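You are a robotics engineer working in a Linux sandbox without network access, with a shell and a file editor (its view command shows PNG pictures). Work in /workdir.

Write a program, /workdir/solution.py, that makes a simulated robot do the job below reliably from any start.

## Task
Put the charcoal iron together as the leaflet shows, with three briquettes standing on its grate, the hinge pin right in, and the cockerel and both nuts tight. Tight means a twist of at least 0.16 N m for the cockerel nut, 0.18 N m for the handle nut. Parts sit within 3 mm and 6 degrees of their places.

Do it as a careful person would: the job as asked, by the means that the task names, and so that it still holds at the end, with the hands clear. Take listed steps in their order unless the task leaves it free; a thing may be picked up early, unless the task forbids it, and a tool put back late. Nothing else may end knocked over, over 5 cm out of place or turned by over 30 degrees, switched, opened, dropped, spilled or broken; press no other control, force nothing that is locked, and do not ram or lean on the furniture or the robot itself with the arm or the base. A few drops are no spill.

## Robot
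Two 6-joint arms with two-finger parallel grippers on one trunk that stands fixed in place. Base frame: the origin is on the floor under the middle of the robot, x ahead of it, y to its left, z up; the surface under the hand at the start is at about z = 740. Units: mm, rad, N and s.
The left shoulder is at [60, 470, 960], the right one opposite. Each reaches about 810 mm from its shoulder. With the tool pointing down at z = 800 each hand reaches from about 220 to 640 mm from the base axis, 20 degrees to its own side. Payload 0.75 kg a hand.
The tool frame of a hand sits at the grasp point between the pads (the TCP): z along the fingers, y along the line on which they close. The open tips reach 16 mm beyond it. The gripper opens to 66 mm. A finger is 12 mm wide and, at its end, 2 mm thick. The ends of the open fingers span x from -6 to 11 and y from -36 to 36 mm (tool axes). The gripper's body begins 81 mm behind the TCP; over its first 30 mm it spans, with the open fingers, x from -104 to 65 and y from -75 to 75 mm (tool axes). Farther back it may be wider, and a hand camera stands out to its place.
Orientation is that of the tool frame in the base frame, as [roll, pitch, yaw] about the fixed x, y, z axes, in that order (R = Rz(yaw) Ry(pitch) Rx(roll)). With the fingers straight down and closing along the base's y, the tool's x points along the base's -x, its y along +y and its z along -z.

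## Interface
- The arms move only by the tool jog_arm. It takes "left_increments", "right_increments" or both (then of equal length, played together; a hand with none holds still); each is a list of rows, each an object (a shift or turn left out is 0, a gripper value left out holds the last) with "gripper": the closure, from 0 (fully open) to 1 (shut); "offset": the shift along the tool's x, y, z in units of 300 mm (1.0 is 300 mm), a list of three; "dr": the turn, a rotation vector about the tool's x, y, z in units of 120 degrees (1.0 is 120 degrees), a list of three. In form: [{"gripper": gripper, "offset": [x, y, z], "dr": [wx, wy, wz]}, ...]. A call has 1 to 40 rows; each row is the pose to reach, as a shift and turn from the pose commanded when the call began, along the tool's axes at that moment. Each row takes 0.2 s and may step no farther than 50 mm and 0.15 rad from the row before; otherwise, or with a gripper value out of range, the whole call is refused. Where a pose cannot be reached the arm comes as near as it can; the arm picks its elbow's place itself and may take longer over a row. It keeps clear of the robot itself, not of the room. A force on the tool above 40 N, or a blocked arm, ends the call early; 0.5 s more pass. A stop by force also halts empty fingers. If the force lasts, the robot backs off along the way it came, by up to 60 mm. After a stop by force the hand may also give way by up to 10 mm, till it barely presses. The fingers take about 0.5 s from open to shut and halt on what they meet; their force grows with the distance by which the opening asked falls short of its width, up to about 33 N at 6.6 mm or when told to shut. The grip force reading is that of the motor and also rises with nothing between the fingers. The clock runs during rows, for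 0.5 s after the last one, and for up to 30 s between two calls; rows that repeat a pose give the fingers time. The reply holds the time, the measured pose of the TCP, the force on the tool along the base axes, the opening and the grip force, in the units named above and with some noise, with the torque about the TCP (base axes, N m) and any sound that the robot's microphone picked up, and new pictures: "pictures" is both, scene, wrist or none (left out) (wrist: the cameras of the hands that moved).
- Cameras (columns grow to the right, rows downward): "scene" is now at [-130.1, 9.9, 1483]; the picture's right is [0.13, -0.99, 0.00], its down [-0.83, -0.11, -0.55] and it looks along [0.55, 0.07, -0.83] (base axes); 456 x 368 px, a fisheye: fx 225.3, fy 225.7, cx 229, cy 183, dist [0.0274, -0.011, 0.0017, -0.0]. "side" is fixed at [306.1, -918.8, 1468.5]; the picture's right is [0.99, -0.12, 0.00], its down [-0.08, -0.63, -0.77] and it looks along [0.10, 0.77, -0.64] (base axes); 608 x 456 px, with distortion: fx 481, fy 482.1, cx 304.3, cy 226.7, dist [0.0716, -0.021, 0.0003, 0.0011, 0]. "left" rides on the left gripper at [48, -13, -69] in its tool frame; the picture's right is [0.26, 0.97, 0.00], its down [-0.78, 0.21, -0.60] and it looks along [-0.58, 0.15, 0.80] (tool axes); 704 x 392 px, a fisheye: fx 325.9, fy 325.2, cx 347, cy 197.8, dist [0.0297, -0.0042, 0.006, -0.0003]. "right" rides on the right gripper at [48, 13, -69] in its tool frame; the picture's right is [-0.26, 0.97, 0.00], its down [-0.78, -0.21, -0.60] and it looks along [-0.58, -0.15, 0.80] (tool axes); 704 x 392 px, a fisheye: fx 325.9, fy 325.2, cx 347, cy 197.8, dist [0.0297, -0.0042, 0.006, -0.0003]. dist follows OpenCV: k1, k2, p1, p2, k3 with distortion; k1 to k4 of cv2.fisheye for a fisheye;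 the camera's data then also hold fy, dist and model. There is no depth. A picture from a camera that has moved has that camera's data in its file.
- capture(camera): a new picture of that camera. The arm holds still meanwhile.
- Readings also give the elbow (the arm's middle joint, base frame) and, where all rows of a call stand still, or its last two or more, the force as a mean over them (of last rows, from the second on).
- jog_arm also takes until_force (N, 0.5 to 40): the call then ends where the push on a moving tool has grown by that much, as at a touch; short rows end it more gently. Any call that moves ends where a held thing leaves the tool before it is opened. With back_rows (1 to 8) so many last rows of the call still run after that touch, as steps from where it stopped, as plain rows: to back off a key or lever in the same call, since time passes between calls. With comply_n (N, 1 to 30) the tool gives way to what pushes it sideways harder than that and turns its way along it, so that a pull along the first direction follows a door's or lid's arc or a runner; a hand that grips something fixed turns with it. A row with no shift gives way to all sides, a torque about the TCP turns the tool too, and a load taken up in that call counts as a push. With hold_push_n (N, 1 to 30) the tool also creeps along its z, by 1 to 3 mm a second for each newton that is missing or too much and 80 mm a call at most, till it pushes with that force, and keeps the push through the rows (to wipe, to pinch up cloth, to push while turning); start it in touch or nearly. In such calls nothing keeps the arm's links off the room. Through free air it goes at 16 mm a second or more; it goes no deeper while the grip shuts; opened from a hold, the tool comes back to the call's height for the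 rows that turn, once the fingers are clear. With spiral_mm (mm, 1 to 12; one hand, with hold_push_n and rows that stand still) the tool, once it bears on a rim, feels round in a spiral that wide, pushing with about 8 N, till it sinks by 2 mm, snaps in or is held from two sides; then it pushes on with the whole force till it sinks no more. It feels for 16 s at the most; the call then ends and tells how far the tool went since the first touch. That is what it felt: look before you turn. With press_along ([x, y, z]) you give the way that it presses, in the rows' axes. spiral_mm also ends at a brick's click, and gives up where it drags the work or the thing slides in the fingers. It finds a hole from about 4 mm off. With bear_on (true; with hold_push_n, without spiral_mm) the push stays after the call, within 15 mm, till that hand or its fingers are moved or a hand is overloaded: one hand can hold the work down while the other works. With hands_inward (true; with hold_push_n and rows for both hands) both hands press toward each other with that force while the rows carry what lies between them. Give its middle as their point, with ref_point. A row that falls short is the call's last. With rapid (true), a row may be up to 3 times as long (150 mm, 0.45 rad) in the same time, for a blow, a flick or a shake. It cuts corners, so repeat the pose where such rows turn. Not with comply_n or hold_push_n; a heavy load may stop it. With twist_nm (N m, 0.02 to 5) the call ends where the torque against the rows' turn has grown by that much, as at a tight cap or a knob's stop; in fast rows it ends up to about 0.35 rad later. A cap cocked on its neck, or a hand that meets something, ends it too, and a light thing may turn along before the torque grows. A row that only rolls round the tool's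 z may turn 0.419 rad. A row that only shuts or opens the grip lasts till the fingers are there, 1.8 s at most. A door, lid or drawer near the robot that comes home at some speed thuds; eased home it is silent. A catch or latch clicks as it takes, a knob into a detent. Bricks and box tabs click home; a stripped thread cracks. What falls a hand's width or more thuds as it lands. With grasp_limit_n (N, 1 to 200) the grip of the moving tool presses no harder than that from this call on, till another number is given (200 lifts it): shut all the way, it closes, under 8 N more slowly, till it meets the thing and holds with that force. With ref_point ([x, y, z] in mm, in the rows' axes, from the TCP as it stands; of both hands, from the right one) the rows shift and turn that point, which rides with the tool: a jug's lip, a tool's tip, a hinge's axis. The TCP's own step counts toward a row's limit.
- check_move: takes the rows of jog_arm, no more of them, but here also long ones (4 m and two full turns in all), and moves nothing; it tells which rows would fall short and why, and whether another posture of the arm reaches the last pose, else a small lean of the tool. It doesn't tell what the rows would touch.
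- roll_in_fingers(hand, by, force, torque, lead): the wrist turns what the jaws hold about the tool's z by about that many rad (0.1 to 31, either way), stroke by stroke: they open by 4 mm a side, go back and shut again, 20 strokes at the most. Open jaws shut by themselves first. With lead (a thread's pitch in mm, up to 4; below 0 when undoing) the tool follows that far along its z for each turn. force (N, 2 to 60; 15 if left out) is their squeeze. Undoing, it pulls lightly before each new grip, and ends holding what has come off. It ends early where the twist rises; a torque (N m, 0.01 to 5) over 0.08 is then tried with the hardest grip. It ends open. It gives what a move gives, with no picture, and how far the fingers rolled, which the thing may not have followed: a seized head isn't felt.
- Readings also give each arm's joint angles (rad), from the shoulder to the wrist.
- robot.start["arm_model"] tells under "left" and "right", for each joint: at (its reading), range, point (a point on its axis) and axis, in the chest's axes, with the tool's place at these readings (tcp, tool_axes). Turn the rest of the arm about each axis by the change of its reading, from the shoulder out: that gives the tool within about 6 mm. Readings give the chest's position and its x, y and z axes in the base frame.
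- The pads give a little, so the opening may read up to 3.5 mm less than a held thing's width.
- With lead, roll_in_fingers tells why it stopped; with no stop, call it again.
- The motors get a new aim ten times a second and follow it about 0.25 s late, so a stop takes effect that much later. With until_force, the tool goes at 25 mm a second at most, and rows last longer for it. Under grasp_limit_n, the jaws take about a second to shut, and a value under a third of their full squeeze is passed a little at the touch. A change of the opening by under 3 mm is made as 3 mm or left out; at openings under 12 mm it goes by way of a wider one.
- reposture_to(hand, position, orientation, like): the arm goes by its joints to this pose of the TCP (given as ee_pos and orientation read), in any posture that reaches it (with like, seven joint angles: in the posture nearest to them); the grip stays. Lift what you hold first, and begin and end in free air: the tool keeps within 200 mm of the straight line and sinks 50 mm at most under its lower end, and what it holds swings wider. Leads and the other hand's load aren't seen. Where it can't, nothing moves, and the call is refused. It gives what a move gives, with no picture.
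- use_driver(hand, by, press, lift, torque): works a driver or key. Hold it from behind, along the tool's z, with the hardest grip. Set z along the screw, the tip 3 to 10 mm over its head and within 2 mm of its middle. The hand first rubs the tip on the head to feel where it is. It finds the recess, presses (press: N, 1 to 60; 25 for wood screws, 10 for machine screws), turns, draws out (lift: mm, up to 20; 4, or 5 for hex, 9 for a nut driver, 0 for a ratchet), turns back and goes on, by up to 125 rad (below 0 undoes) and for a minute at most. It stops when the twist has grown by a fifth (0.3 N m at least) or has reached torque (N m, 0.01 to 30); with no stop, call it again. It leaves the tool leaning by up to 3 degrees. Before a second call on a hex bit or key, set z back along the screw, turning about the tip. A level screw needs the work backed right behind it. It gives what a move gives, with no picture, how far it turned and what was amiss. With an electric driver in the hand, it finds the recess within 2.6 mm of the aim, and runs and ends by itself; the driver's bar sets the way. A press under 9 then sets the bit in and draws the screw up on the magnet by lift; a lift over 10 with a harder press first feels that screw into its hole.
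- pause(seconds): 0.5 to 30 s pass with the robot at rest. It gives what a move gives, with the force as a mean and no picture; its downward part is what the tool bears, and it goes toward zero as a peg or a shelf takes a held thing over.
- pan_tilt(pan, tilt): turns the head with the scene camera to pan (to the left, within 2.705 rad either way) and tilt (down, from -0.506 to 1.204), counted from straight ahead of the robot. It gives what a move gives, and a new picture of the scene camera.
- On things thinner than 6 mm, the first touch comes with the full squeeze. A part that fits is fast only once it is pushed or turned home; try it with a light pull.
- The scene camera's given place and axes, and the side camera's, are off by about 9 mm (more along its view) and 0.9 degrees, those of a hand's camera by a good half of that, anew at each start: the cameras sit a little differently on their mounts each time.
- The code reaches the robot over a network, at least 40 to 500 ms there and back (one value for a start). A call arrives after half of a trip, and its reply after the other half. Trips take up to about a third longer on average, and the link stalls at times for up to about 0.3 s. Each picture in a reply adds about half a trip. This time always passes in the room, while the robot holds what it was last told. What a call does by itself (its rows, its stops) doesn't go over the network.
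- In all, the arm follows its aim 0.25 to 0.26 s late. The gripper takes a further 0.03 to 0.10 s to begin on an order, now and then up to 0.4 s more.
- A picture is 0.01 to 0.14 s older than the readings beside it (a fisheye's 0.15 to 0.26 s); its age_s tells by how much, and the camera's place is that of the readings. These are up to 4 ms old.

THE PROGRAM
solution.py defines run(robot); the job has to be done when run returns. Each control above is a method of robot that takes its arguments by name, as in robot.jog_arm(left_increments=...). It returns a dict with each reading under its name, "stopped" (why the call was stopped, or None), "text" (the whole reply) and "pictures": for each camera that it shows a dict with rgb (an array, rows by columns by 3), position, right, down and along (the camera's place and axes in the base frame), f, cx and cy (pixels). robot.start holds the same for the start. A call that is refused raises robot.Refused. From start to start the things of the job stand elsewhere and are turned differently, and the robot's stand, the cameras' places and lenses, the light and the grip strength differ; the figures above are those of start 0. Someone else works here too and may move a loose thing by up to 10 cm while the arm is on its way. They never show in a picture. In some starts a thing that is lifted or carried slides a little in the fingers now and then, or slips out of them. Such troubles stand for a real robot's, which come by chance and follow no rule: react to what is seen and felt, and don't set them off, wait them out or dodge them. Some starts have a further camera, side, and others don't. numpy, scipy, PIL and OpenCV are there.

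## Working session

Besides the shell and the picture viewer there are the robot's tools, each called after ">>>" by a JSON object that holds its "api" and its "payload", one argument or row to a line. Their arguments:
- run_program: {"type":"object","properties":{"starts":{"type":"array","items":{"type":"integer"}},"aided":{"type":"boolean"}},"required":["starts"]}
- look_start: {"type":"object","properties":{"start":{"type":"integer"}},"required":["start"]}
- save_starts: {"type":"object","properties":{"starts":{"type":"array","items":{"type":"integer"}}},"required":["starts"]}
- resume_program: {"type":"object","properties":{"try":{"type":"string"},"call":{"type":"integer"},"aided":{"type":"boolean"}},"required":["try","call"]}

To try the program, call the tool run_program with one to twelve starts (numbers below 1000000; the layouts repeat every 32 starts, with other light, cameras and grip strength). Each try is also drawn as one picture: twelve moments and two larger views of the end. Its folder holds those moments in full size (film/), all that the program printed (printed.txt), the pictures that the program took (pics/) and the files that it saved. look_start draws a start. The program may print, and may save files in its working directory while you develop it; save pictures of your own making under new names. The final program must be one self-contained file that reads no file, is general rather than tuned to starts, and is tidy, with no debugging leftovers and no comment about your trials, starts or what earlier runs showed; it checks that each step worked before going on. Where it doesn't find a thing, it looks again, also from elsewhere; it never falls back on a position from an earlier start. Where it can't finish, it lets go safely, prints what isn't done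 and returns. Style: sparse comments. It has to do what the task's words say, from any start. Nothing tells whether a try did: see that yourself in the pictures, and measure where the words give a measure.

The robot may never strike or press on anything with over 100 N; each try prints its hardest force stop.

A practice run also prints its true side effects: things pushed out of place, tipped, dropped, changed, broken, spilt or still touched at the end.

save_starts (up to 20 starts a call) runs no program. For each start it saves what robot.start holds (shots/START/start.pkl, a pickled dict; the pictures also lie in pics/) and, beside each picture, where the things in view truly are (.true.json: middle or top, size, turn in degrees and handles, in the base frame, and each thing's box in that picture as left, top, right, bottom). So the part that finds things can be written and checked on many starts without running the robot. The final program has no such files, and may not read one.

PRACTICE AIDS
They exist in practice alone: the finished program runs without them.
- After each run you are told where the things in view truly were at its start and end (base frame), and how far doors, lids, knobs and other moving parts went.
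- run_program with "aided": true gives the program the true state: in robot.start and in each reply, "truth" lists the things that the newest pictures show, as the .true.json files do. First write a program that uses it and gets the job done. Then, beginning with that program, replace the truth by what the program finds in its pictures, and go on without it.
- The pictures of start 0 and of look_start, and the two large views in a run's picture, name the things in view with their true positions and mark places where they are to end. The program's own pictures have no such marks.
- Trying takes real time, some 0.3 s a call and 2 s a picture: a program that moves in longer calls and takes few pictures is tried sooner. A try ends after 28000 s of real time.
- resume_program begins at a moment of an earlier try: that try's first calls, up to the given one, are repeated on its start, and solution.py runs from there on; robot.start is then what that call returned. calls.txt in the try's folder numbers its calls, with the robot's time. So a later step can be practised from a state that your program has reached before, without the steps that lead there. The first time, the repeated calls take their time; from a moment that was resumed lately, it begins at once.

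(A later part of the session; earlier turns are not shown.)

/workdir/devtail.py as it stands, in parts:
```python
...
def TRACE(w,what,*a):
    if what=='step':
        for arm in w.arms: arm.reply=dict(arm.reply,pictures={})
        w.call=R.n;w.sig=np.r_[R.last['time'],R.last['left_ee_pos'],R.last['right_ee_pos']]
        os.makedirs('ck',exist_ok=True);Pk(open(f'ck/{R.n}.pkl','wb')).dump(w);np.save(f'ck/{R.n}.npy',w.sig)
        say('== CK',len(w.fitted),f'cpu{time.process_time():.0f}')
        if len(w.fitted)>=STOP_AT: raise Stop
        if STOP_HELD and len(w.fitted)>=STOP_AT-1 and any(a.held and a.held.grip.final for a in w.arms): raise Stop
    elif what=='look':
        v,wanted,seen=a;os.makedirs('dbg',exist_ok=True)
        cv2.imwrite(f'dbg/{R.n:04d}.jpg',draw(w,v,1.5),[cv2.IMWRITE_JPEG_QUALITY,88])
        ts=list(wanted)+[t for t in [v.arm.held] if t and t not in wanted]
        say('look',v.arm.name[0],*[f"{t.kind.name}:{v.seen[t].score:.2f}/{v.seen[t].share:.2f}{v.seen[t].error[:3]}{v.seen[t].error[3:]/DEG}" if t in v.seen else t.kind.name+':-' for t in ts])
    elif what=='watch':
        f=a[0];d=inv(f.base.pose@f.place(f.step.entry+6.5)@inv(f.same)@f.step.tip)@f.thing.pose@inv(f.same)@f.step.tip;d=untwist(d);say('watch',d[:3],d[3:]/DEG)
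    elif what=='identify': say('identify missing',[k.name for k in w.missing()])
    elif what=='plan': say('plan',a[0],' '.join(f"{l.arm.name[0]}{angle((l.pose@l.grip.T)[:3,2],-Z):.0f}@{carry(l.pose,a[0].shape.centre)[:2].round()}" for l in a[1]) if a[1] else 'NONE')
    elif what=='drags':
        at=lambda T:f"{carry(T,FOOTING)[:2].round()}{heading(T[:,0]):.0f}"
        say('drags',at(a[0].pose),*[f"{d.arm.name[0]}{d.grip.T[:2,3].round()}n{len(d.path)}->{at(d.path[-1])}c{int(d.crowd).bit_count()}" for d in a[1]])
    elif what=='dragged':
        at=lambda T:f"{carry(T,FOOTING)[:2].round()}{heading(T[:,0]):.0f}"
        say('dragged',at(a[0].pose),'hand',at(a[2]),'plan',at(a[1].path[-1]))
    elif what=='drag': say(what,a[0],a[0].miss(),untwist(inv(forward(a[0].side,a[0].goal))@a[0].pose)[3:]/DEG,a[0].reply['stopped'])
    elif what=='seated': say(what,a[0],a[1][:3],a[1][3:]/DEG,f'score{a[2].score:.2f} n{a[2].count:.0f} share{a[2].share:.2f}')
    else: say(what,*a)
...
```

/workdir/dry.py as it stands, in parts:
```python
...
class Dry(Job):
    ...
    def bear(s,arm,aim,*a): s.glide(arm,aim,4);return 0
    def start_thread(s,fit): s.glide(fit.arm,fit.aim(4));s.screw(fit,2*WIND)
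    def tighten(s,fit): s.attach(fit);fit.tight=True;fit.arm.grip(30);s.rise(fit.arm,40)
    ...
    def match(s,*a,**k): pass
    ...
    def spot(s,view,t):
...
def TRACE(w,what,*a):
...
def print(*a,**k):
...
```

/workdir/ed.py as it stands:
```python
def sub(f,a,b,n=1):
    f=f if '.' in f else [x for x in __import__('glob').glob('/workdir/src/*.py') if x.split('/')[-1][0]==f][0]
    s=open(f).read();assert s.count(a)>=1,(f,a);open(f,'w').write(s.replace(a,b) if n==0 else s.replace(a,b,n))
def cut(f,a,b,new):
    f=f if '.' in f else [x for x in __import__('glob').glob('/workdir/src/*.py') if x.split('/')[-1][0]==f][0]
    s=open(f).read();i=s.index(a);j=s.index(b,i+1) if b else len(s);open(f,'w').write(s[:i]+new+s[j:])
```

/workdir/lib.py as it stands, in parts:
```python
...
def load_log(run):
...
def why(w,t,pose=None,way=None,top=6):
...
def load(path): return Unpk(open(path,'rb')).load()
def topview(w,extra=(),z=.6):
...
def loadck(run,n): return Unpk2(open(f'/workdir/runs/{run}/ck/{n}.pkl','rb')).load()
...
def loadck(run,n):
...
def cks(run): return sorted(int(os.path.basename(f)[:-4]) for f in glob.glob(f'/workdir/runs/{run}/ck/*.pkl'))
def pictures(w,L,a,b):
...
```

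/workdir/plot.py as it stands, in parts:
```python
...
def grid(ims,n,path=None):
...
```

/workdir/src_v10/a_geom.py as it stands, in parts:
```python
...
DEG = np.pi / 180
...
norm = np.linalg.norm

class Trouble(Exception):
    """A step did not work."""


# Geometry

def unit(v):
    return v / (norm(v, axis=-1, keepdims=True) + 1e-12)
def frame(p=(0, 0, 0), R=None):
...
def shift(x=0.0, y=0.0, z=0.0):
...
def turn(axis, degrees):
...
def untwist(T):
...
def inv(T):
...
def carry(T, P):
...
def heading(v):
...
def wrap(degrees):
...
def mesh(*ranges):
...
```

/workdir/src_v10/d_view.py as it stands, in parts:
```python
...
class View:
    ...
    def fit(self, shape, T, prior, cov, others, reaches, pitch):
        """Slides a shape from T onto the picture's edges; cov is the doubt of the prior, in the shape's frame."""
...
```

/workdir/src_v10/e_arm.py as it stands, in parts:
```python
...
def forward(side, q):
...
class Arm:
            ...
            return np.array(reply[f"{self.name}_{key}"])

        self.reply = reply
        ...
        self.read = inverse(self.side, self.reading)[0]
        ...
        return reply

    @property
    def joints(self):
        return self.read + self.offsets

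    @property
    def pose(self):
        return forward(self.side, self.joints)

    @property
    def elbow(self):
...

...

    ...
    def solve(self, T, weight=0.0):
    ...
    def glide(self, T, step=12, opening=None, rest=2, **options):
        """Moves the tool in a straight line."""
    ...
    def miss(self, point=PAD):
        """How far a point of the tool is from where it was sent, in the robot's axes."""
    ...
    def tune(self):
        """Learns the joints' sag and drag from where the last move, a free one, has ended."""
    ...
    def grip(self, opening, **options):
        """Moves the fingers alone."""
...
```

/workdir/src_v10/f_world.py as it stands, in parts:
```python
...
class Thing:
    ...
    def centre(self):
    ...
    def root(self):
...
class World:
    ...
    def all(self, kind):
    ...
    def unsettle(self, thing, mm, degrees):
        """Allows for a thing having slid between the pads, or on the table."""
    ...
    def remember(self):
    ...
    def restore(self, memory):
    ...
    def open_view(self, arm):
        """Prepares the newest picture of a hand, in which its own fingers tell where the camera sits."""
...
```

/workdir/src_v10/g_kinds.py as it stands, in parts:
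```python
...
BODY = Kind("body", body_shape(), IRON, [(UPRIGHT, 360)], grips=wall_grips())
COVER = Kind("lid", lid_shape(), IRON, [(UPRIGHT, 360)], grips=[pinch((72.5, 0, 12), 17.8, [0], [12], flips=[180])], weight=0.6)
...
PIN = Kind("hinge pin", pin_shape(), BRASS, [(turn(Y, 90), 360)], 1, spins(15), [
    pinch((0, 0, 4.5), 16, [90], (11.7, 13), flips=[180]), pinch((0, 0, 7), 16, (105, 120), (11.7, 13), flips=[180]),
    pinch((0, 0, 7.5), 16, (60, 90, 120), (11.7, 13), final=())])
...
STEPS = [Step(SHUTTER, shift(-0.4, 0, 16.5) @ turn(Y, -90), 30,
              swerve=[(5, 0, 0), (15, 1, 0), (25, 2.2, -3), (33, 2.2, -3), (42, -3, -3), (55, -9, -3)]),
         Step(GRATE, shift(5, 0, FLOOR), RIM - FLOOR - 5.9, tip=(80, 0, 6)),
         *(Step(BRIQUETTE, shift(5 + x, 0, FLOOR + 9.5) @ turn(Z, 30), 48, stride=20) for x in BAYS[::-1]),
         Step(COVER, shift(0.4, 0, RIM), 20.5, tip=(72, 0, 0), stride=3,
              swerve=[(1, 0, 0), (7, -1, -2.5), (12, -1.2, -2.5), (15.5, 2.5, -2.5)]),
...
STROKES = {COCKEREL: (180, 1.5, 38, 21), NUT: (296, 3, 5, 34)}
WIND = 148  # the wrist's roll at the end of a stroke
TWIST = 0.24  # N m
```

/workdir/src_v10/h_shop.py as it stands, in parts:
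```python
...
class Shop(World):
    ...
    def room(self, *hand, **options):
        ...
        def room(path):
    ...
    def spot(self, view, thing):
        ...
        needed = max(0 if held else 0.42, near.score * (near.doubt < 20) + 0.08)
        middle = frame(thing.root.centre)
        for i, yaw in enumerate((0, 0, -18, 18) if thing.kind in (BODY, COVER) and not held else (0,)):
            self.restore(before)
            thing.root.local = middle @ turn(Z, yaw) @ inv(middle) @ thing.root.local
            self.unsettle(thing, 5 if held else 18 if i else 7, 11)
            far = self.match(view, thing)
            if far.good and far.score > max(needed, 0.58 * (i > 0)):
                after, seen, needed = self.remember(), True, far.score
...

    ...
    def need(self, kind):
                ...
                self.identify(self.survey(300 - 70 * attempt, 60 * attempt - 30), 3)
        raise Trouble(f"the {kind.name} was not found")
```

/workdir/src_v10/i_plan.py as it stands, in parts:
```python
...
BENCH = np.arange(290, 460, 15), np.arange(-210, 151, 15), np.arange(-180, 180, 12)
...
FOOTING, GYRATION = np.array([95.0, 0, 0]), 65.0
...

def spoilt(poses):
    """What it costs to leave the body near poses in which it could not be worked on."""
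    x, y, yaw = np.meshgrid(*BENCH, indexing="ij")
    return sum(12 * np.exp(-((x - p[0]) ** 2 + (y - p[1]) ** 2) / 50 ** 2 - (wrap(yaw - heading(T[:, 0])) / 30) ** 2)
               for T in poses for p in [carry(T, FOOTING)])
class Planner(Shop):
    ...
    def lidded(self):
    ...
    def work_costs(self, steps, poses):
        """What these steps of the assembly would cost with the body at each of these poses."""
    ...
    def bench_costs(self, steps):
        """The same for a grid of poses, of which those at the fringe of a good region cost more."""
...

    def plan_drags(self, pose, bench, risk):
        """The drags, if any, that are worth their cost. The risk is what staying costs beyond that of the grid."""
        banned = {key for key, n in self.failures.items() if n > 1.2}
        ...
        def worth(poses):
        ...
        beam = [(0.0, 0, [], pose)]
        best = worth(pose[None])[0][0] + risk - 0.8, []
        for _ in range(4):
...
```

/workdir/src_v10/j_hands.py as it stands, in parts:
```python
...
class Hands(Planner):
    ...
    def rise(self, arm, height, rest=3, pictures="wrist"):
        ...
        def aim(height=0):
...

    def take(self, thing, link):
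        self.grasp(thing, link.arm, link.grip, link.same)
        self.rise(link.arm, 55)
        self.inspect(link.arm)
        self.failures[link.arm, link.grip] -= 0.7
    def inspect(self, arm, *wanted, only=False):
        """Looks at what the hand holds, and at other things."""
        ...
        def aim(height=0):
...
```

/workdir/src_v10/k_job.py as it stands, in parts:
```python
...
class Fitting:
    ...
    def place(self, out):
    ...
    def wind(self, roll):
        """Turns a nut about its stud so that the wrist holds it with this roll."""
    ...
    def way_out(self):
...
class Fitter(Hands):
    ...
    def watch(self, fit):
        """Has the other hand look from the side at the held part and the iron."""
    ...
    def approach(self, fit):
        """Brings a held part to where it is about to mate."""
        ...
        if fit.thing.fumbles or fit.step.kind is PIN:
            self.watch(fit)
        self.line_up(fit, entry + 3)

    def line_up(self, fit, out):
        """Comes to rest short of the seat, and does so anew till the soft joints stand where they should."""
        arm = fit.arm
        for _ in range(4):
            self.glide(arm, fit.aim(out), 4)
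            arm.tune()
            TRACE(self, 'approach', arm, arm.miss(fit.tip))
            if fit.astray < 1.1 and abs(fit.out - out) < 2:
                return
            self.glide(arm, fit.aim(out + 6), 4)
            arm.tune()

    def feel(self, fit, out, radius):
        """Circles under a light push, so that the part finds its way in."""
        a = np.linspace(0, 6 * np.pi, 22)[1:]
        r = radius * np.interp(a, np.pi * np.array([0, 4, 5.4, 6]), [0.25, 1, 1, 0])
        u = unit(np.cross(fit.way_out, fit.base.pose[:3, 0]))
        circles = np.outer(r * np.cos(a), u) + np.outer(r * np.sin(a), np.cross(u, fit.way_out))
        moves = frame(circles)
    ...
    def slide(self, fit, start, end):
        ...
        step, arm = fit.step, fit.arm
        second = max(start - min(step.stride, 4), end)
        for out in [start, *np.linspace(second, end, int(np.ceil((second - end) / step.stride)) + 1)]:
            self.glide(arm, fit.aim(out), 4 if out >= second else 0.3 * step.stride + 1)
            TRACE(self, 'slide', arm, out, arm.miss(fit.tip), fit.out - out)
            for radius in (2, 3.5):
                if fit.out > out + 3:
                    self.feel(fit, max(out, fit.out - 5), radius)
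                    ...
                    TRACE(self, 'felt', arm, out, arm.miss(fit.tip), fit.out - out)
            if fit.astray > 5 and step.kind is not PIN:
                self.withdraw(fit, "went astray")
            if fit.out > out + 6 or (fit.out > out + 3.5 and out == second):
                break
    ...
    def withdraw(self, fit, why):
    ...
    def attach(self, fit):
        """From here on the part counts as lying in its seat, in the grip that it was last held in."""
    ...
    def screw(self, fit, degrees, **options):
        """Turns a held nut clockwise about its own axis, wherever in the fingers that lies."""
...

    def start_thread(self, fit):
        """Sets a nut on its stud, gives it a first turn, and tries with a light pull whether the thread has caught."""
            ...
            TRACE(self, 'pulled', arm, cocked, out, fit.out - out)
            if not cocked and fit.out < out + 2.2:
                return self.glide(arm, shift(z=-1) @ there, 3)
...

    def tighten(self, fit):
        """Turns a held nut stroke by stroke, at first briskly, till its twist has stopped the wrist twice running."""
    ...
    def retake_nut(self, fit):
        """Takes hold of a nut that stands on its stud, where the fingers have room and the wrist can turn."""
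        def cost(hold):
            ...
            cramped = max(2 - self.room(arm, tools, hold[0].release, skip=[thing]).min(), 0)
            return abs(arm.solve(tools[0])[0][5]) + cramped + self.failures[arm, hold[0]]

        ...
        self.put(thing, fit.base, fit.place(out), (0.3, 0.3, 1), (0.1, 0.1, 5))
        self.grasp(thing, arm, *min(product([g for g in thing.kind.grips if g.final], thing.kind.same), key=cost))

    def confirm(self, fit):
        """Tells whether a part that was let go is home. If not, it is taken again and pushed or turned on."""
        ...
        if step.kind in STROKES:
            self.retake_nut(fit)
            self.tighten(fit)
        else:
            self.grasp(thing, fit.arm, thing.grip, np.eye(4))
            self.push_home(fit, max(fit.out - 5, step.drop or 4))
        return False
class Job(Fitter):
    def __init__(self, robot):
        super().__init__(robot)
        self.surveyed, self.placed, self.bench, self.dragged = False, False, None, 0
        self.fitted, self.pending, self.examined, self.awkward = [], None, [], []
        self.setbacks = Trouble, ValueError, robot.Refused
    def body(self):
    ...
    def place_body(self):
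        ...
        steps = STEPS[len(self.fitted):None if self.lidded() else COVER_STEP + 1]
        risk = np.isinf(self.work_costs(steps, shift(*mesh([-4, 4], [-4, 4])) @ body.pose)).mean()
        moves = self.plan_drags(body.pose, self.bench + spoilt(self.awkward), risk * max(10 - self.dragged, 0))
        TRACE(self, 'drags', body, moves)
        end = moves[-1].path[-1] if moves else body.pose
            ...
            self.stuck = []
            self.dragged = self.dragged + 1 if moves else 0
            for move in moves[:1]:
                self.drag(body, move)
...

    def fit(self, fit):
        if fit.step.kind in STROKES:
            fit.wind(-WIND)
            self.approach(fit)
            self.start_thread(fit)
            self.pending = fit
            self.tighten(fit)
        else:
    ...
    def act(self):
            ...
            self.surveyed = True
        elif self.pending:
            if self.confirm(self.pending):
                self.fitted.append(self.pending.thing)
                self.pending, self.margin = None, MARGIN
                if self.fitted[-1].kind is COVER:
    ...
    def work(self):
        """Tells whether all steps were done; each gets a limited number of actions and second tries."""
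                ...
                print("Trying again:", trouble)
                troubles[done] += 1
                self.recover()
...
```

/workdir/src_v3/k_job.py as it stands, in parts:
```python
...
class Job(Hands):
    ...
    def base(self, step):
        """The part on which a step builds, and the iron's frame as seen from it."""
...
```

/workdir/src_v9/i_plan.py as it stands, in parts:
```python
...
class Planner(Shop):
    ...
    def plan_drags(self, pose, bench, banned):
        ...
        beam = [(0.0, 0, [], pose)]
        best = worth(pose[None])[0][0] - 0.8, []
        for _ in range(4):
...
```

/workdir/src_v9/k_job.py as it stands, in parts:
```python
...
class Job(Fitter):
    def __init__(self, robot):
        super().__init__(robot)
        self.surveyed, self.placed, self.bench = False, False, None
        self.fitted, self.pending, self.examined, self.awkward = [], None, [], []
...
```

```bash
cd /workdir; export OMP_NUM_THREADS=1; python3 - <<'E'
exec(open('/workdir/lib.py').read())
w=load('dw/28.pkl')
print(len(w.fitted),[ (t.kind.name,t.centre.round()) for t in w.things if t.parent is None])
b=w.all(BODY)[0];print(carry(b.pose,FOOTING),heading(b.pose[:,0]), w.awkward.__len__())
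t=w.all(COVER)[0];why(w,t)
step=STEPS[5];goal=b.pose@step.seat;way=b.pose@step.way@inv(goal);why(w,t,goal,way)
print(w.work_costs(STEPS[5:6],b.pose[None]))
B=w.bench_costs(STEPS[:6]);print(np.isfinite(B).sum(),np.sort(B.ravel())[:50:5])
x,y,yaw=mesh(*BENCH);o=np.argsort(B.ravel())[:40];print(np.c_[x,y,yaw,B.ravel()][o].round(1).tolist())
cv2.imwrite('v/a.png',topview(w))
E
```

```text
5 [('body', array([400.,  89., 788.])), ('lid', array([324., 221., 791.])), ('board', array([ 390., -350.,  752.])), ('hinge pin', array([ 431., -420.,  756.])), ('stand', array([ 643., -344.,  749.])), ('shield', array([ 643., -344.,  759.])), ('handle', array([400., 420., 752.])), ('short sleeve', array([ 501., -527.,  750.])), ('long sleeve', array([ 432., -154.,  759.])), ('short sleeve', array([ 268., -385.,  750.])), ('long sleeve', array([ 269., -310.,  759.])), ('cockerel', array([ 336., -489.,  752.])), ('nut', array([ 505., -463.,  747.])), ('nut', array([ 580., -480.,  747.])), ('leaflet', array([788.,   0., 874.]))]
[398.95  85.1  740.  ] 77.41924467849971 1
  lid [324. 221. 791.] 1 options
     l g0 w17.8 lean0 c0.4 e0.2 table8.0 body24.0
  lid [400.  90. 869.] 1 options
     l g0 w17.8 lean0 c0.7 e0.8 grate18.4 briquette20.9
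[inf]
1698 [0.04 0.05 0.06 0.09 0.11 0.12 0.14 0.15 0.17 0.17]
[[440.0, 150.0, -108.0, 0.0], [425.0, 135.0, -108.0, 0.0], [365.0, 90.0, -120.0, 0.0], [380.0, 105.0, -120.0, 0.0], [380.0, 90.0, -120.0, 0.0], [395.0, 120.0, -120.0, 0.0], [365.0, 75.0, -120.0, 0.0], [395.0, 105.0, -120.0, 0.0], [410.0, 135.0, -120.0, 0.1], [425.0, 150.0, -120.0, 0.1], [410.0, 120.0, -108.0, 0.1], [410.0, 120.0, -120.0, 0.1], [425.0, 150.0, -108.0, 0.1], [395.0, 105.0, -108.0, 0.1], [425.0, 135.0, -120.0, 0.1], [410.0, 135.0, -108.0, 0.1], [380.0, 90.0, -108.0, 0.1], [380.0, 120.0, -120.0, 0.1], [365.0, 105.0, -120.0, 0.1], [410.0, 150.0, -120.0, 0.1], [395.0, 135.0, -120.0, 0.1], [365.0, 75.0, -108.0, 0.1], [395.0, 120.0, -108.0, 0.1], [440.0, 150.0, -96.0, 0.1], [425.0, 120.0, -108.0, 0.1], [410.0, 105.0, -108.0, 0.1], [380.0, 105.0, -132.0, 0.1], [440.0, 135.0, -108.0, 0.1], [380.0, 105.0, -108.0, 0.1], [350.0, 60.0, -108.0, 0.1], [395.0, 90.0, -108.0, 0.1], [410.0, 150.0, -108.0, 0.1], [440.0, 150.0, -120.0, 0.1], [455.0, 150.0, -108.0, 0.1], [425.0, 135.0, -96.0, 0.1], [455.0, 150.0, -96.0, 0.2], [365.0, 90.0, -108.0, 0.2], [380.0, 120.0, -132.0, 0.2], [440.0, 135.0, -96.0, 0.2], [350.0, 75.0, -108.0, 0.2]]
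```

View /workdir/v/a.png

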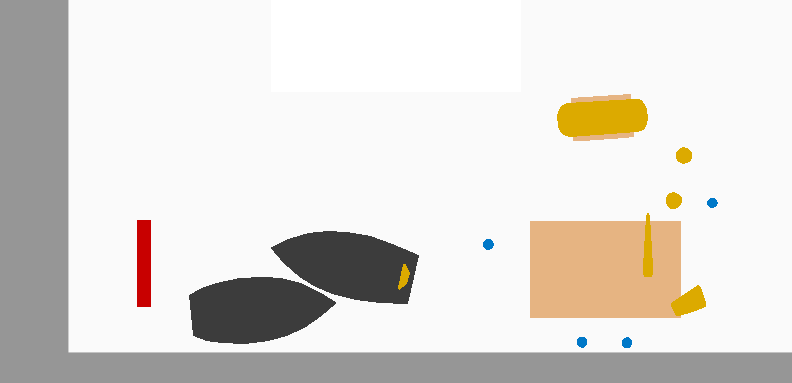

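```bash
cd /workdir; export OMP_NUM_THREADS=1; python3 - <<'E'
from ed import *
sub('i','''def spoilt(poses):
    """What it costs to leave the body near poses in which it could not be worked on."""
    x, y, yaw = np.meshgrid(*BENCH, indexing="ij")
    return sum(12 * np.exp(-((x - p[0]) ** 2 + (y - p[1]) ** 2) / 50 ** 2 - (wrap(yaw - heading(T[:, 0])) / 30) ** 2)''',
'''def spoilt(poses, mm=50, degrees=30):
    """What it costs to leave the body near poses in which it could not be worked on."""
    x, y, yaw = np.meshgrid(*BENCH, indexing="ij")
    return sum(12 * np.exp(-((x - p[0]) ** 2 + (y - p[1]) ** 2) / mm ** 2 - (wrap(yaw - heading(T[:, 0])) / degrees) ** 2)''')
sub('i','''    def plan_drags(self, pose, bench, risk):
        """The drags, if any, that are worth their cost. The risk is what staying costs beyond that of the grid."""''','''    def plan_drags(self, pose, bench):
        """The drags, if any, that are worth their cost."""''')
sub('i','best = worth(pose[None])[0][0] + risk - 0.8, []','best = worth(pose[None])[0][0] - 0.8, []')
sub('k','''        risk = np.isinf(self.work_costs(steps, shift(*mesh([-4, 4], [-4, 4])) @ body.pose)).mean()
        moves = self.plan_drags(body.pose, self.bench + spoilt(self.awkward), risk * max(10 - self.dragged, 0))
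''','''        risk = np.isinf(self.work_costs(steps, shift(*mesh([-3, 3], [-3, 3])) @ body.pose)).mean()
        self.bench += risk ** 2 * spoilt([body.pose], 18, 12)
        moves = self.plan_drags(body.pose, self.bench + spoilt(self.awkward))
''')
sub('k','''            self.dragged = self.dragged + 1 if moves else 0
''','')
sub('k','self.surveyed, self.placed, self.bench, self.dragged = False, False, None, 0','self.surveyed, self.placed, self.bench = False, False, None')
# pin entry
sub('k','''            self.watch(fit)
        self.line_up(fit, entry + 3)

    def line_up(self, fit, out):
        """Comes to rest short of the seat, and does so anew till the soft joints stand where they should."""
        arm = fit.arm
        for _ in range(4):
            self.glide(arm, fit.aim(out), 4)
            arm.tune()
            TRACE(self, 'approach', arm, arm.miss(fit.tip))
            if fit.astray < 1.1 and abs(fit.out - out) < 2:
                return
            self.glide(arm, fit.aim(out + 6), 4)
            arm.tune()
''','''            self.watch(fit)
            self.back_off(fit, entry + 16)
        self.line_up(fit, entry + 3)

    def back_off(self, fit, out):
        """Takes a run-up, so that the joints' friction acts as it will on the way in."""
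        for distance in (out, out - 6):
            self.glide(fit.arm, fit.aim(distance), 4)
            fit.arm.tune()

    def line_up(self, fit, out):
        """Comes to rest short of the seat, and does so anew till the soft joints stand where they should."""
        for attempt in range(4):
            if attempt:
                self.back_off(fit, out + 11)
            self.glide(fit.arm, fit.aim(out), 4)
            fit.arm.tune()
            TRACE(self, 'approach', fit.arm, fit.arm.miss(fit.tip))
            if fit.astray < 1.1 and abs(fit.out - out) < 2:
                return
''')
sub('k','''        second = max(start - min(step.stride, 4), end)
''','''        second = max(start - min(step.stride, 4), end)
        slender = step.kind is PIN  # it turns in the fingers if it is pushed long against the lug
''')
sub('k','''            for radius in (2, 3.5):
                if fit.out > out + 3:''','''            for radius in (2, 3.5)[:2 - slender]:
                if fit.out > out + 3:''')
sub('k','''            if fit.astray > 5 and step.kind is not PIN:''','''            if fit.astray > 5 and not slender:''')
sub('k','''(fit.out > out + 3.5 and out == second)''','''(fit.out > out + 3.5 and (out == second or slender and out == start))''')
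# nut pull
sub('k','''            if not cocked and fit.out < out + 2.2:''','''            if not cocked and (fit.out < out + 2.2 or arm.force[2] < -11):''')
E
grep -n "def seek" -A75 src/d_view.py
```

```text
179:    def seek(self, shape, T, cov, others=(), pitch=None):
180-        """The best fit of a shape that is expected at T, searched for as widely as its covariance asks."""
181-        size = shape.radius * self.f[0] / norm(carry(T, shape.centre))
182-        pitch = pitch or np.clip(size / 18, 2, 6)
183-        e = self.edges_of(shape, T, others, 2 * pitch)
184-        if e.rim.sum() < 3:
185-            return SimpleNamespace(T=T, score=0.0, count=0.0, share=0.0, doubt=0.0)
186-        G = self.lay(e, T)[2]
187-        J = np.c_[G, np.cross(e.P, G)]
188-        reach = 2.5 * np.sqrt(np.percentile((J @ cov * J).sum(1), 80))
189-        starts = [T]
190-        if reach > max(6, min(size / 5, 12)):
191-            starts += [U for _, U in self.scan(shape, T, min(reach, 90), 2)]
192-        first = np.clip(reach, 3, np.clip(size / 5, 4, 16))
193-        reaches = np.geomspace(first, 1.6, 4 if first < 5 else 6 if first < 9 else 10)
194-        fits = [self.fit(shape, U, T, cov, others, reaches, pitch) for U in starts]
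195-        return max(fits, key=lambda f: f.score * f.count / (f.count + size) - 0.004 * f.doubt)
196-
197-    def scan(self, shape, T, reach, keep):
198-        """The best places of a shape's outline within reach (pixels) of T, as (score, pose)."""
199-        size = shape.radius * self.f[0] / norm(carry(T, shape.centre))
200-        e = shape.seen_edges(inv(T)[:3, 3], np.clip(size / 10, 2.5, 30) / self.f[0])
201-        if e.rim.sum() < 8:
202-            return []
203-        uv, n, _ = self.lay(e, T)
204-        gap = np.clip(size / 14, 2, 5)
205-        steps = np.arange(-(reach // gap), reach // gap + 1) * gap
206-        moves = np.stack(np.meshgrid(steps, steps), -1)
207-        score = np.zeros(moves.shape[:2])
208-        for tone in np.unique(e.tone[e.rim]):
209-            i = e.rim & (e.tone == tone)
210-            at = moves[:, :, None] + uv[i]
211-            within, beyond = (pick(self.like[tone], at + n[i] * d * gap) for d in (-1, 1))
212-            score += np.where(self.shows(at, 0), within * (1 - 0.75 * beyond), 0.3).sum(2)
213-        score /= e.rim.sum()
214-        peaks = np.argwhere(score >= cv2.dilate(score, np.ones((5, 5))))
215-        peaks = sorted(peaks, key=lambda p: -score[tuple(p)])[:keep]
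216-        middle = uv.mean(0)
217-        found = []
218-        for p in peaks:
219-            a, b = self.rays(middle), self.rays(middle + moves[tuple(p)])
220-            found.append((score[tuple(p)], turn(unit(np.cross(a, b)), angle(a, b)) @ T))
221-        return found
```

```bash
cd /workdir; export OMP_NUM_THREADS=1; python3 - <<'E'
from ed import *
cut('k','    def start_thread(self, fit):','    def tighten(self, fit):','''    def set_on_stud(self, fit):
        entry = fit.step.entry
        for radius in (0, 2, 3.5):
            if radius:
                self.feel(fit, fit.out - 5, radius)
            self.bear(fit.arm, fit.aim(entry - 4), fit.tip, Z, np.arange(0, entry, 2.5))
            if fit.out < entry - 2 + radius / 3:
                return
        self.withdraw(fit, "did not go on its stud")

    def start_thread(self, fit):
        """Gives a nut a first turn, and tries with a light pull whether the thread has caught."""
        arm = fit.arm
        for push in (4.5, 7):
            self.glide(arm, fit.aim(fit.out - push), 4)
            self.screw(fit, WIND - arm.wrist, twist_nm=TWIST)
            cocked, out, there = arm.halted, fit.out, arm.pose
            self.glide(arm, shift(z=4.5) @ there, 3)
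            TRACE(self, 'pulled', arm, cocked, out, fit.out - out)
            if not cocked and (fit.out < out + 2.2 or arm.force[2] < -11):
                return self.glide(arm, shift(z=-1) @ there, 3)
            self.screw(fit, -WIND - arm.wrist)
        self.withdraw(fit, "did not catch on its thread")

''')
sub('k','''            return abs(arm.solve(tools[0])[0][5]) + cramped''','''            return abs(arm.side * arm.solve(tools[0])[0][5] + 1.2) + cramped''')
sub('k','''thing.kind.same), key=cost))
''','''thing.kind.same), key=cost))
        fit.wind(arm.wrist)
''')
sub('k','''            self.retake_nut(fit)
            self.tighten(fit)
''','''            self.retake_nut(fit)
            if not fit.turned:
                self.start_thread(fit)
            self.tighten(fit)
''')
sub('k','''    def fit(self, fit):
        if fit.step.kind in STROKES:
            fit.wind(-WIND)
            self.approach(fit)
            self.start_thread(fit)''','''    def fit(self, fit):
        self.latest = fit
        if fit.step.kind in STROKES:
            fit.wind(-WIND)
            self.approach(fit)
            self.set_on_stud(fit)
            self.start_thread(fit)''')
sub('k','self.fitted, self.pending, self.examined, self.awkward = [], None, [], []','self.fitted, self.latest, self.pending, self.examined, self.awkward = [], None, None, [], []')
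sub('k','''                if self.pending:
                    self.pending.slipped = True
                    self.attach(self.pending)
''','''                fit = self.latest
                if fit and fit.thing is arm.held and fit.near:
                    self.pending, fit.slipped = fit, True
                    self.attach(fit)
''')
sub('k','''    @property
    def astray(self):''','''    @property
    def near(self):
        """Whether the part is where it may stay in its seat if it slips."""
        offset = self.thing.centre - carry(self.base.pose @ self.place(0), self.thing.shape.centre)
        return norm(np.cross(offset, self.way_out)) < 20 and offset @ self.way_out < self.step.entry + 35 * self.way_out[2]

    @property
    def astray(self):''')
# missing things weigh more
sub('a','''class Trouble(Exception):
    """A step did not work."""
''','''class Trouble(Exception):
    """A step did not work."""


class Missing(Trouble):
    """A thing is nowhere to be seen."""
''')
sub('h','raise Trouble(f"the {kind.name} was not found")','raise Missing(f"the {kind.name} was not found")')
sub('k','troubles[done] += 1','troubles[done] += 5 if isinstance(trouble, Missing) else 1')
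# lift
sub('j','''        self.rise(link.arm, 55)
        self.inspect(link.arm)''','''        self.lift(link.arm)
        self.inspect(link.arm)''')
sub('j','''    def take(self, thing, link):''','''    def lift(self, arm):
        """Raises what the hand has taken, and draws it out from under whatever overhangs it."""
        tool = forward(arm.side, arm.goal)
        asides = [np.zeros(3), *(32 * turn(Z, np.arange(0, 360, 45))[:, :3, 0])]
        ways = [frame([12 * Z + aside / 2, *(aside + np.outer(np.arange(12, 110, 12), Z))]) @ tool for aside in asides]
        rooms = [min(self.room(arm, way, arm.gap, arm.held).min(), 6, 99 * arm.solve(way[:5])[1].min() + 5) for way in ways]
        best = np.argmax(rooms)
        if rooms[0] < 0 and rooms[best] > 2:
            self.rise(arm, 12, 0, "none")
            self.glide(arm, ways[best][1], 8, rest=0)
            self.rise(arm, 43)
        else:
            self.rise(arm, 55)

    def take(self, thing, link):''')
sub('h','''        middle = frame(thing.root.centre)
        for i, yaw in enumerate((0, 0, -18, 18) if thing.kind in (BODY, COVER) and not held else (0,)):
            self.restore(before)
            thing.root.local = middle @ turn(Z, yaw) @ inv(middle) @ thing.root.local
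            self.unsettle(thing, 5 if held else 18 if i else 7, 11)
            far = self.match(view, thing)
            if far.good and far.score > max(needed, 0.58 * (i > 0)):''','''        middle, axis = (thing.grip.pads, Y) if held else (frame(thing.root.centre), Z)
        leaps = (-24, 24, -48, 48) if held else (0, -18, 18) if thing.kind in (BODY, COVER) else ()
        for i, leap in enumerate((0, *leaps)):
            self.restore(before)
            thing.root.local = middle @ turn(axis, leap) @ inv(middle) @ thing.root.local
            self.unsettle(thing, 5 if held else 18 if i else 7, 11)
            far = self.match(view, thing)
            TRACE(self, 'leap', thing, leap, far)
            if far.good and far.score > max(needed, 0.58 * (i > 0)):''')
E
sed -i 's/def start_thread(s,fit): s.glide(fit.arm,fit.aim(4));/def set_on_stud(s,fit): pass\n    def start_thread(s,fit): s.glide(fit.arm,fit.aim(4));/' dry.py
sed -i "s/    elif what=='identify':/    elif what=='leap':\n        if a[1]: say('leap',a[0],a[1],f'score{a[2].score:.2f} n{a[2].count:.0f} share{a[2].share:.2f}',a[2].good)\n    elif what=='identify':/" devtail.py
cat > t26.py <<'E'
exec(open('/workdir/lib.py').read())
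import re
def TRACE(w,what,*a):
    if what=='leap': OUT.append(f'{a[1]}:{a[2].score:.2f}/{a[2].count:.0f}/{a[2].share:.2f}{"*"*bool(a[2].good)}')
for run in sys.argv[1:]:
    L=load_log(run);C=cks(run);lines=open(f'runs/{run}/trace.txt').read().split('\n')
    for ck,nx in zip(C,C[1:]):
        w=None
        for l in lines:
            m=re.match(r'(\d+) \S+ look (.) (.*)',l)
            if m and ck<int(m[1])<=nx and ':-' in m[3]:
                w=w or loadck(run,ck);held=[a for a in w.arms if a.held]
                if held and m[3].endswith(held[0].held.kind.name+':-'):
                    n=int(m[1]);t=held[0].held
                    for _,arm in pictures(w,L,n-1,n):
                        OUT=[];v=w.open_view(arm);mem=w.remember();old=t.local
                        if arm is not held[0] and w.lidded(): w.spot(v,w.lidded());OUT=[]
                        r=w.spot(v,t);d=untwist(inv(t.grip.pads)@t.local@inv(old)@t.grip.pads)
                        print(run[4:],n,arm.name[0],t.kind.name,r,(d[4]/DEG).round(),' '.join(OUT),flush=True);w.restore(mem)
E
(python3 t26.py 034_start202 034_start200 034_start199 034_start197 > d0.txt 2>&1 & python3 t26.py 033_start192 033_start193 033_start194 033_start195 032_start172 032_start190 032_start166 032_start180 > d1.txt 2>&1; wait); cat d0.txt d1.txt | cut -c1-170
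```

```text
start202 443 r hinge pin False 0.0 0:0.02/205/0.41 -24:0.02/258/0.42 24:0.01/208/0.56 -48:0.01/367/0.50 48:0.01/193/0.77
start202 444 r hinge pin False 0.0 0:0.01/212/0.43 -24:0.05/264/0.42 24:0.00/206/0.56 -48:0.05/312/0.44 48:0.01/188/0.72
start202 445 r hinge pin False 0.0 0:0.02/218/0.43 -24:0.01/240/0.39 24:0.00/203/0.57 -48:0.03/434/0.55 48:0.01/192/0.74
start202 448 r hinge pin False 0.0 0:0.01/211/0.42 -24:0.01/234/0.39 24:0.01/212/0.59 -48:0.02/322/0.46 48:0.00/188/0.74
start202 452 l hinge pin False 0.0 0:0.22/163/1.00 -24:0.22/165/1.00 24:0.24/156/0.90 -48:0.23/167/1.00 48:0.50/157/1.00*
start202 488 r hinge pin False 0.0 0:0.00/215/0.44 -24:0.02/244/0.40 24:0.00/206/0.57 -48:0.04/290/0.42 48:0.00/194/0.71
start202 489 r hinge pin False 0.0 0:0.01/227/0.45 -24:0.01/244/0.41 24:0.00/206/0.56 -48:0.04/340/0.47 48:0.00/194/0.71
start202 490 r hinge pin False 0.0 0:0.08/218/0.46 -24:0.06/238/0.39 24:0.04/206/0.56 -48:0.07/359/0.50 48:0.11/209/0.71
start202 497 l hinge pin False 0.0 0:0.25/227/1.00 -24:0.14/239/1.00 24:0.24/225/1.00 -48:0.14/215/1.00 48:0.58/207/1.00*
start202 534 r hinge pin False 0.0 0:0.41/215/0.42* -24:0.45/216/0.36* 24:0.28/215/0.51 -48:0.25/221/0.33 48:0.28/188/0.66
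start202 535 r hinge pin True -6.0 0:0.50/215/0.41*
start202 536 r hinge pin True -5.0 0:0.46/215/0.41*
start202 539 r hinge pin True -5.0 0:0.50/209/0.42*
start202 543 l hinge pin False 0.0 0:0.19/161/1.00 -24:0.20/154/1.00 24:0.21/146/0.90 -48:0.14/148/1.00 48:0.47/153/0.96*
start202 577 r hinge pin True -4.0 0:0.42/219/0.41*
start202 578 r hinge pin False 0.0 0:0.17/262/0.53 -24:0.15/226/0.38 24:0.38/184/0.69* -48:0.08/364/0.51 48:0.39/208/0.74*
start202 579 r hinge pin False 0.0 0:0.19/272/0.54 -24:0.16/248/0.40 24:0.38/184/0.69* -48:0.11/402/0.50 48:0.42/233/0.76*
start202 582 r hinge pin False 0.0 0:0.14/270/0.54 -24:0.17/235/0.38 24:0.24/190/0.70 -48:0.11/404/0.52 48:0.39/238/0.79*
start202 586 l hinge pin False 0.0 0:0.20/226/1.00 -24:0.24/224/1.00 24:0.23/231/1.00 -48:0.22/209/0.97 48:0.53/183/0.94*
start202 633 r hinge pin False 0.0 0:0.36/229/0.44* -24:0.39/227/0.42* 24:0.43/241/0.51* -48:0.16/396/0.50 48:0.32/200/0.78
start202 634 r hinge pin False 0.0 0:0.17/210/0.43 -24:0.14/258/0.43 24:0.27/196/0.60 -48:0.12/373/0.49 48:0.36/192/0.70*
start202 635 r hinge pin False 0.0 0:0.22/215/0.43 -24:0.14/290/0.49 24:0.34/194/0.73* -48:0.12/404/0.54 48:0.47/206/0.74*
start202 699 r cockerel False 0.0 0:0.02/646/1.00 -24:0.02/713/1.00 24:0.06/559/0.95 -48:0.03/709/1.00 48:0.02/496/0.83
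start200 478 r cockerel False 0.0 0:0.01/670/0.88 -24:0.01/654/0.86 24:0.01/737/0.82 -48:0.01/600/0.85 48:0.01/722/0.82
start197 127 l grate False 0.0 0:0.31/1812/0.49 -24:0.13/1756/0.65 24:0.11/1802/0.47 -48:0.06/1676/0.51 48:0.08/1839/0.58
start197 195 l briquette False 0.0 0:0.32/616/1.00 -24:0.19/526/1.00 24:0.13/674/0.99 -48:0.14/598/1.00 48:0.10/677/0.93
start197 196 l briquette False 0.0 0:0.29/616/1.00 -24:0.22/563/1.00 24:0.11/636/0.97 -48:0.13/624/1.00 48:0.08/611/0.77
start192 460 r cockerel False 0.0 0:0.19/627/0.98 -24:0.17/641/1.00 24:0.15/576/0.98 -48:0.13/737/0.99 48:0.06/558/0.93
start193 384 r cockerel False 0.0 0:0.50/593/0.97 -24:0.18/642/0.99 24:0.11/603/0.99 -48:0.13/664/0.95 48:0.07/550/0.92
start194 476 r cockerel True 4.0 0:0.59/571/0.85*
start195 320 r hinge pin False 0.0 0:0.05/497/1.00 -24:0.06/652/0.96 24:0.02/416/1.00 -48:0.07/674/0.88 48:0.02/285/1.00
start195 321 r hinge pin False 0.0 0:0.03/524/1.00 -24:0.02/644/1.00 24:0.04/406/1.00 -48:0.02/640/0.76 48:0.07/262/0.97
start195 322 r hinge pin False 0.0 0:0.03/542/1.00 -24:0.03/664/1.00 24:0.03/416/1.00 -48:0.03/661/0.76 48:0.03/293/1.00
start195 325 r hinge pin False 0.0 0:0.03/520/1.00 -24:0.05/658/0.95 24:0.03/408/1.00 -48:0.04/677/0.84 48:0.03/325/1.00
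start195 328 l hinge pin False 0.0 0:0.15/224/1.00 -24:0.15/212/1.00 24:0.02/225/0.99 -48:0.30/202/1.00 48:0.03/217/1.00
start172 579 r short sleeve False 0.0 0:0.31/222/0.86 -24:0.18/207/0.84 24:0.29/227/0.79 -48:0.26/280/1.00 48:0.22/198/0.69
start190 163 l briquette False 0.0 0:0.08/551/0.88 -24:0.14/481/0.96 24:0.14/648/0.93 -48:0.06/507/0.89 48:0.20/651/0.91
start190 310 r hinge pin False 0.0 0:0.06/493/0.87 -24:0.05/557/0.80 24:0.04/392/0.93 -48:0.04/636/0.64 48:0.03/261/0.92
start190 470 r cockerel False 0.0 0:0.09/575/0.73 -24:0.08/619/0.83 24:0.07/656/0.79 -48:0.04/575/0.80 48:0.08/725/0.73
start166 375 r cockerel False 0.0 0:0.56/658/0.94 -24:0.50/662/0.94 24:0.20/705/0.84 -48:0.21/585/0.86 48:0.23/801/0.93
start180 198 l briquette False 0.0 0:0.33/562/1.00 -24:0.20/499/1.00 24:0.16/623/1.00 -48:0.16/508/1.00 48:0.13/658/1.00
start180 267 l lid True 1.0 0:0.80/739/0.33*
```

```bash
cd /workdir; ls; wc -l src/*.py; cat mk.sh; grep -n "0.58" src/*.py
```

```text
all6.sh
boxfit.py
calls.py
cam.py
d0.txt
d1.txt
dev.py
devtail.py
dry.py
dry0.txt
dry1.txt
dry_all.txt
dry_s0.txt
dry_s1.txt
dw
e1.py
e2.py
e3.py
ed.py
ex0.py
kin.pkl
kin.py
lib.py
mk.sh
models.py
msgs.py
ob.pkl
par.json
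pics
plans.pkl
plot.py
reach.py
rec.py
runs
scen.py
scr.py
sheet.py
shots
show.py
slips.py
solution.py
speed.py
src
src_v1
src_v10
src_v2
src_v3
src_v4
src_v5
src_v6
src_v7
src_v8
src_v9
start0
sv.py
sv1.txt
sv2.txt
sv3.txt
t1.py
t10.py
t11.py
t12.py
t13.py
t14.py
t15.py
t16.py
t17.py
t18.py
t19.py
t2.py
t20.py
t21.py
t22.py
t23.py
t24.py
t25.py
t26.py
t3.py
t4.py
t5.py
t6.py
t7.py
t8.py
t9.py
t_any.py
truth0.pkl
v
why.py
worlds
x1.py
x2.py
x3.py
x4.py
x5.py
   105 src/a_geom.py
   137 src/b_shape.py
   173 src/c_parts.py
   221 src/d_view.py
   241 src/e_arm.py
   329 src/f_world.py
   137 src/g_kinds.py
   293 src/h_shop.py
   296 src/i_plan.py
   193 src/j_hands.py
   532 src/k_job.py
  2657 total
#!/bin/bash
cd /workdir; cat src/*.py devtail.py > solution.py; echo "STOP_AT,STOP_HELD=${1:-99},${2:-0}" >> solution.py; python3 -c "
exec(open('solution.py').read())" && echo built
src/h_shop.py:150:            if far.good and far.score > max(needed, 0.58 * (i > 0)):
```

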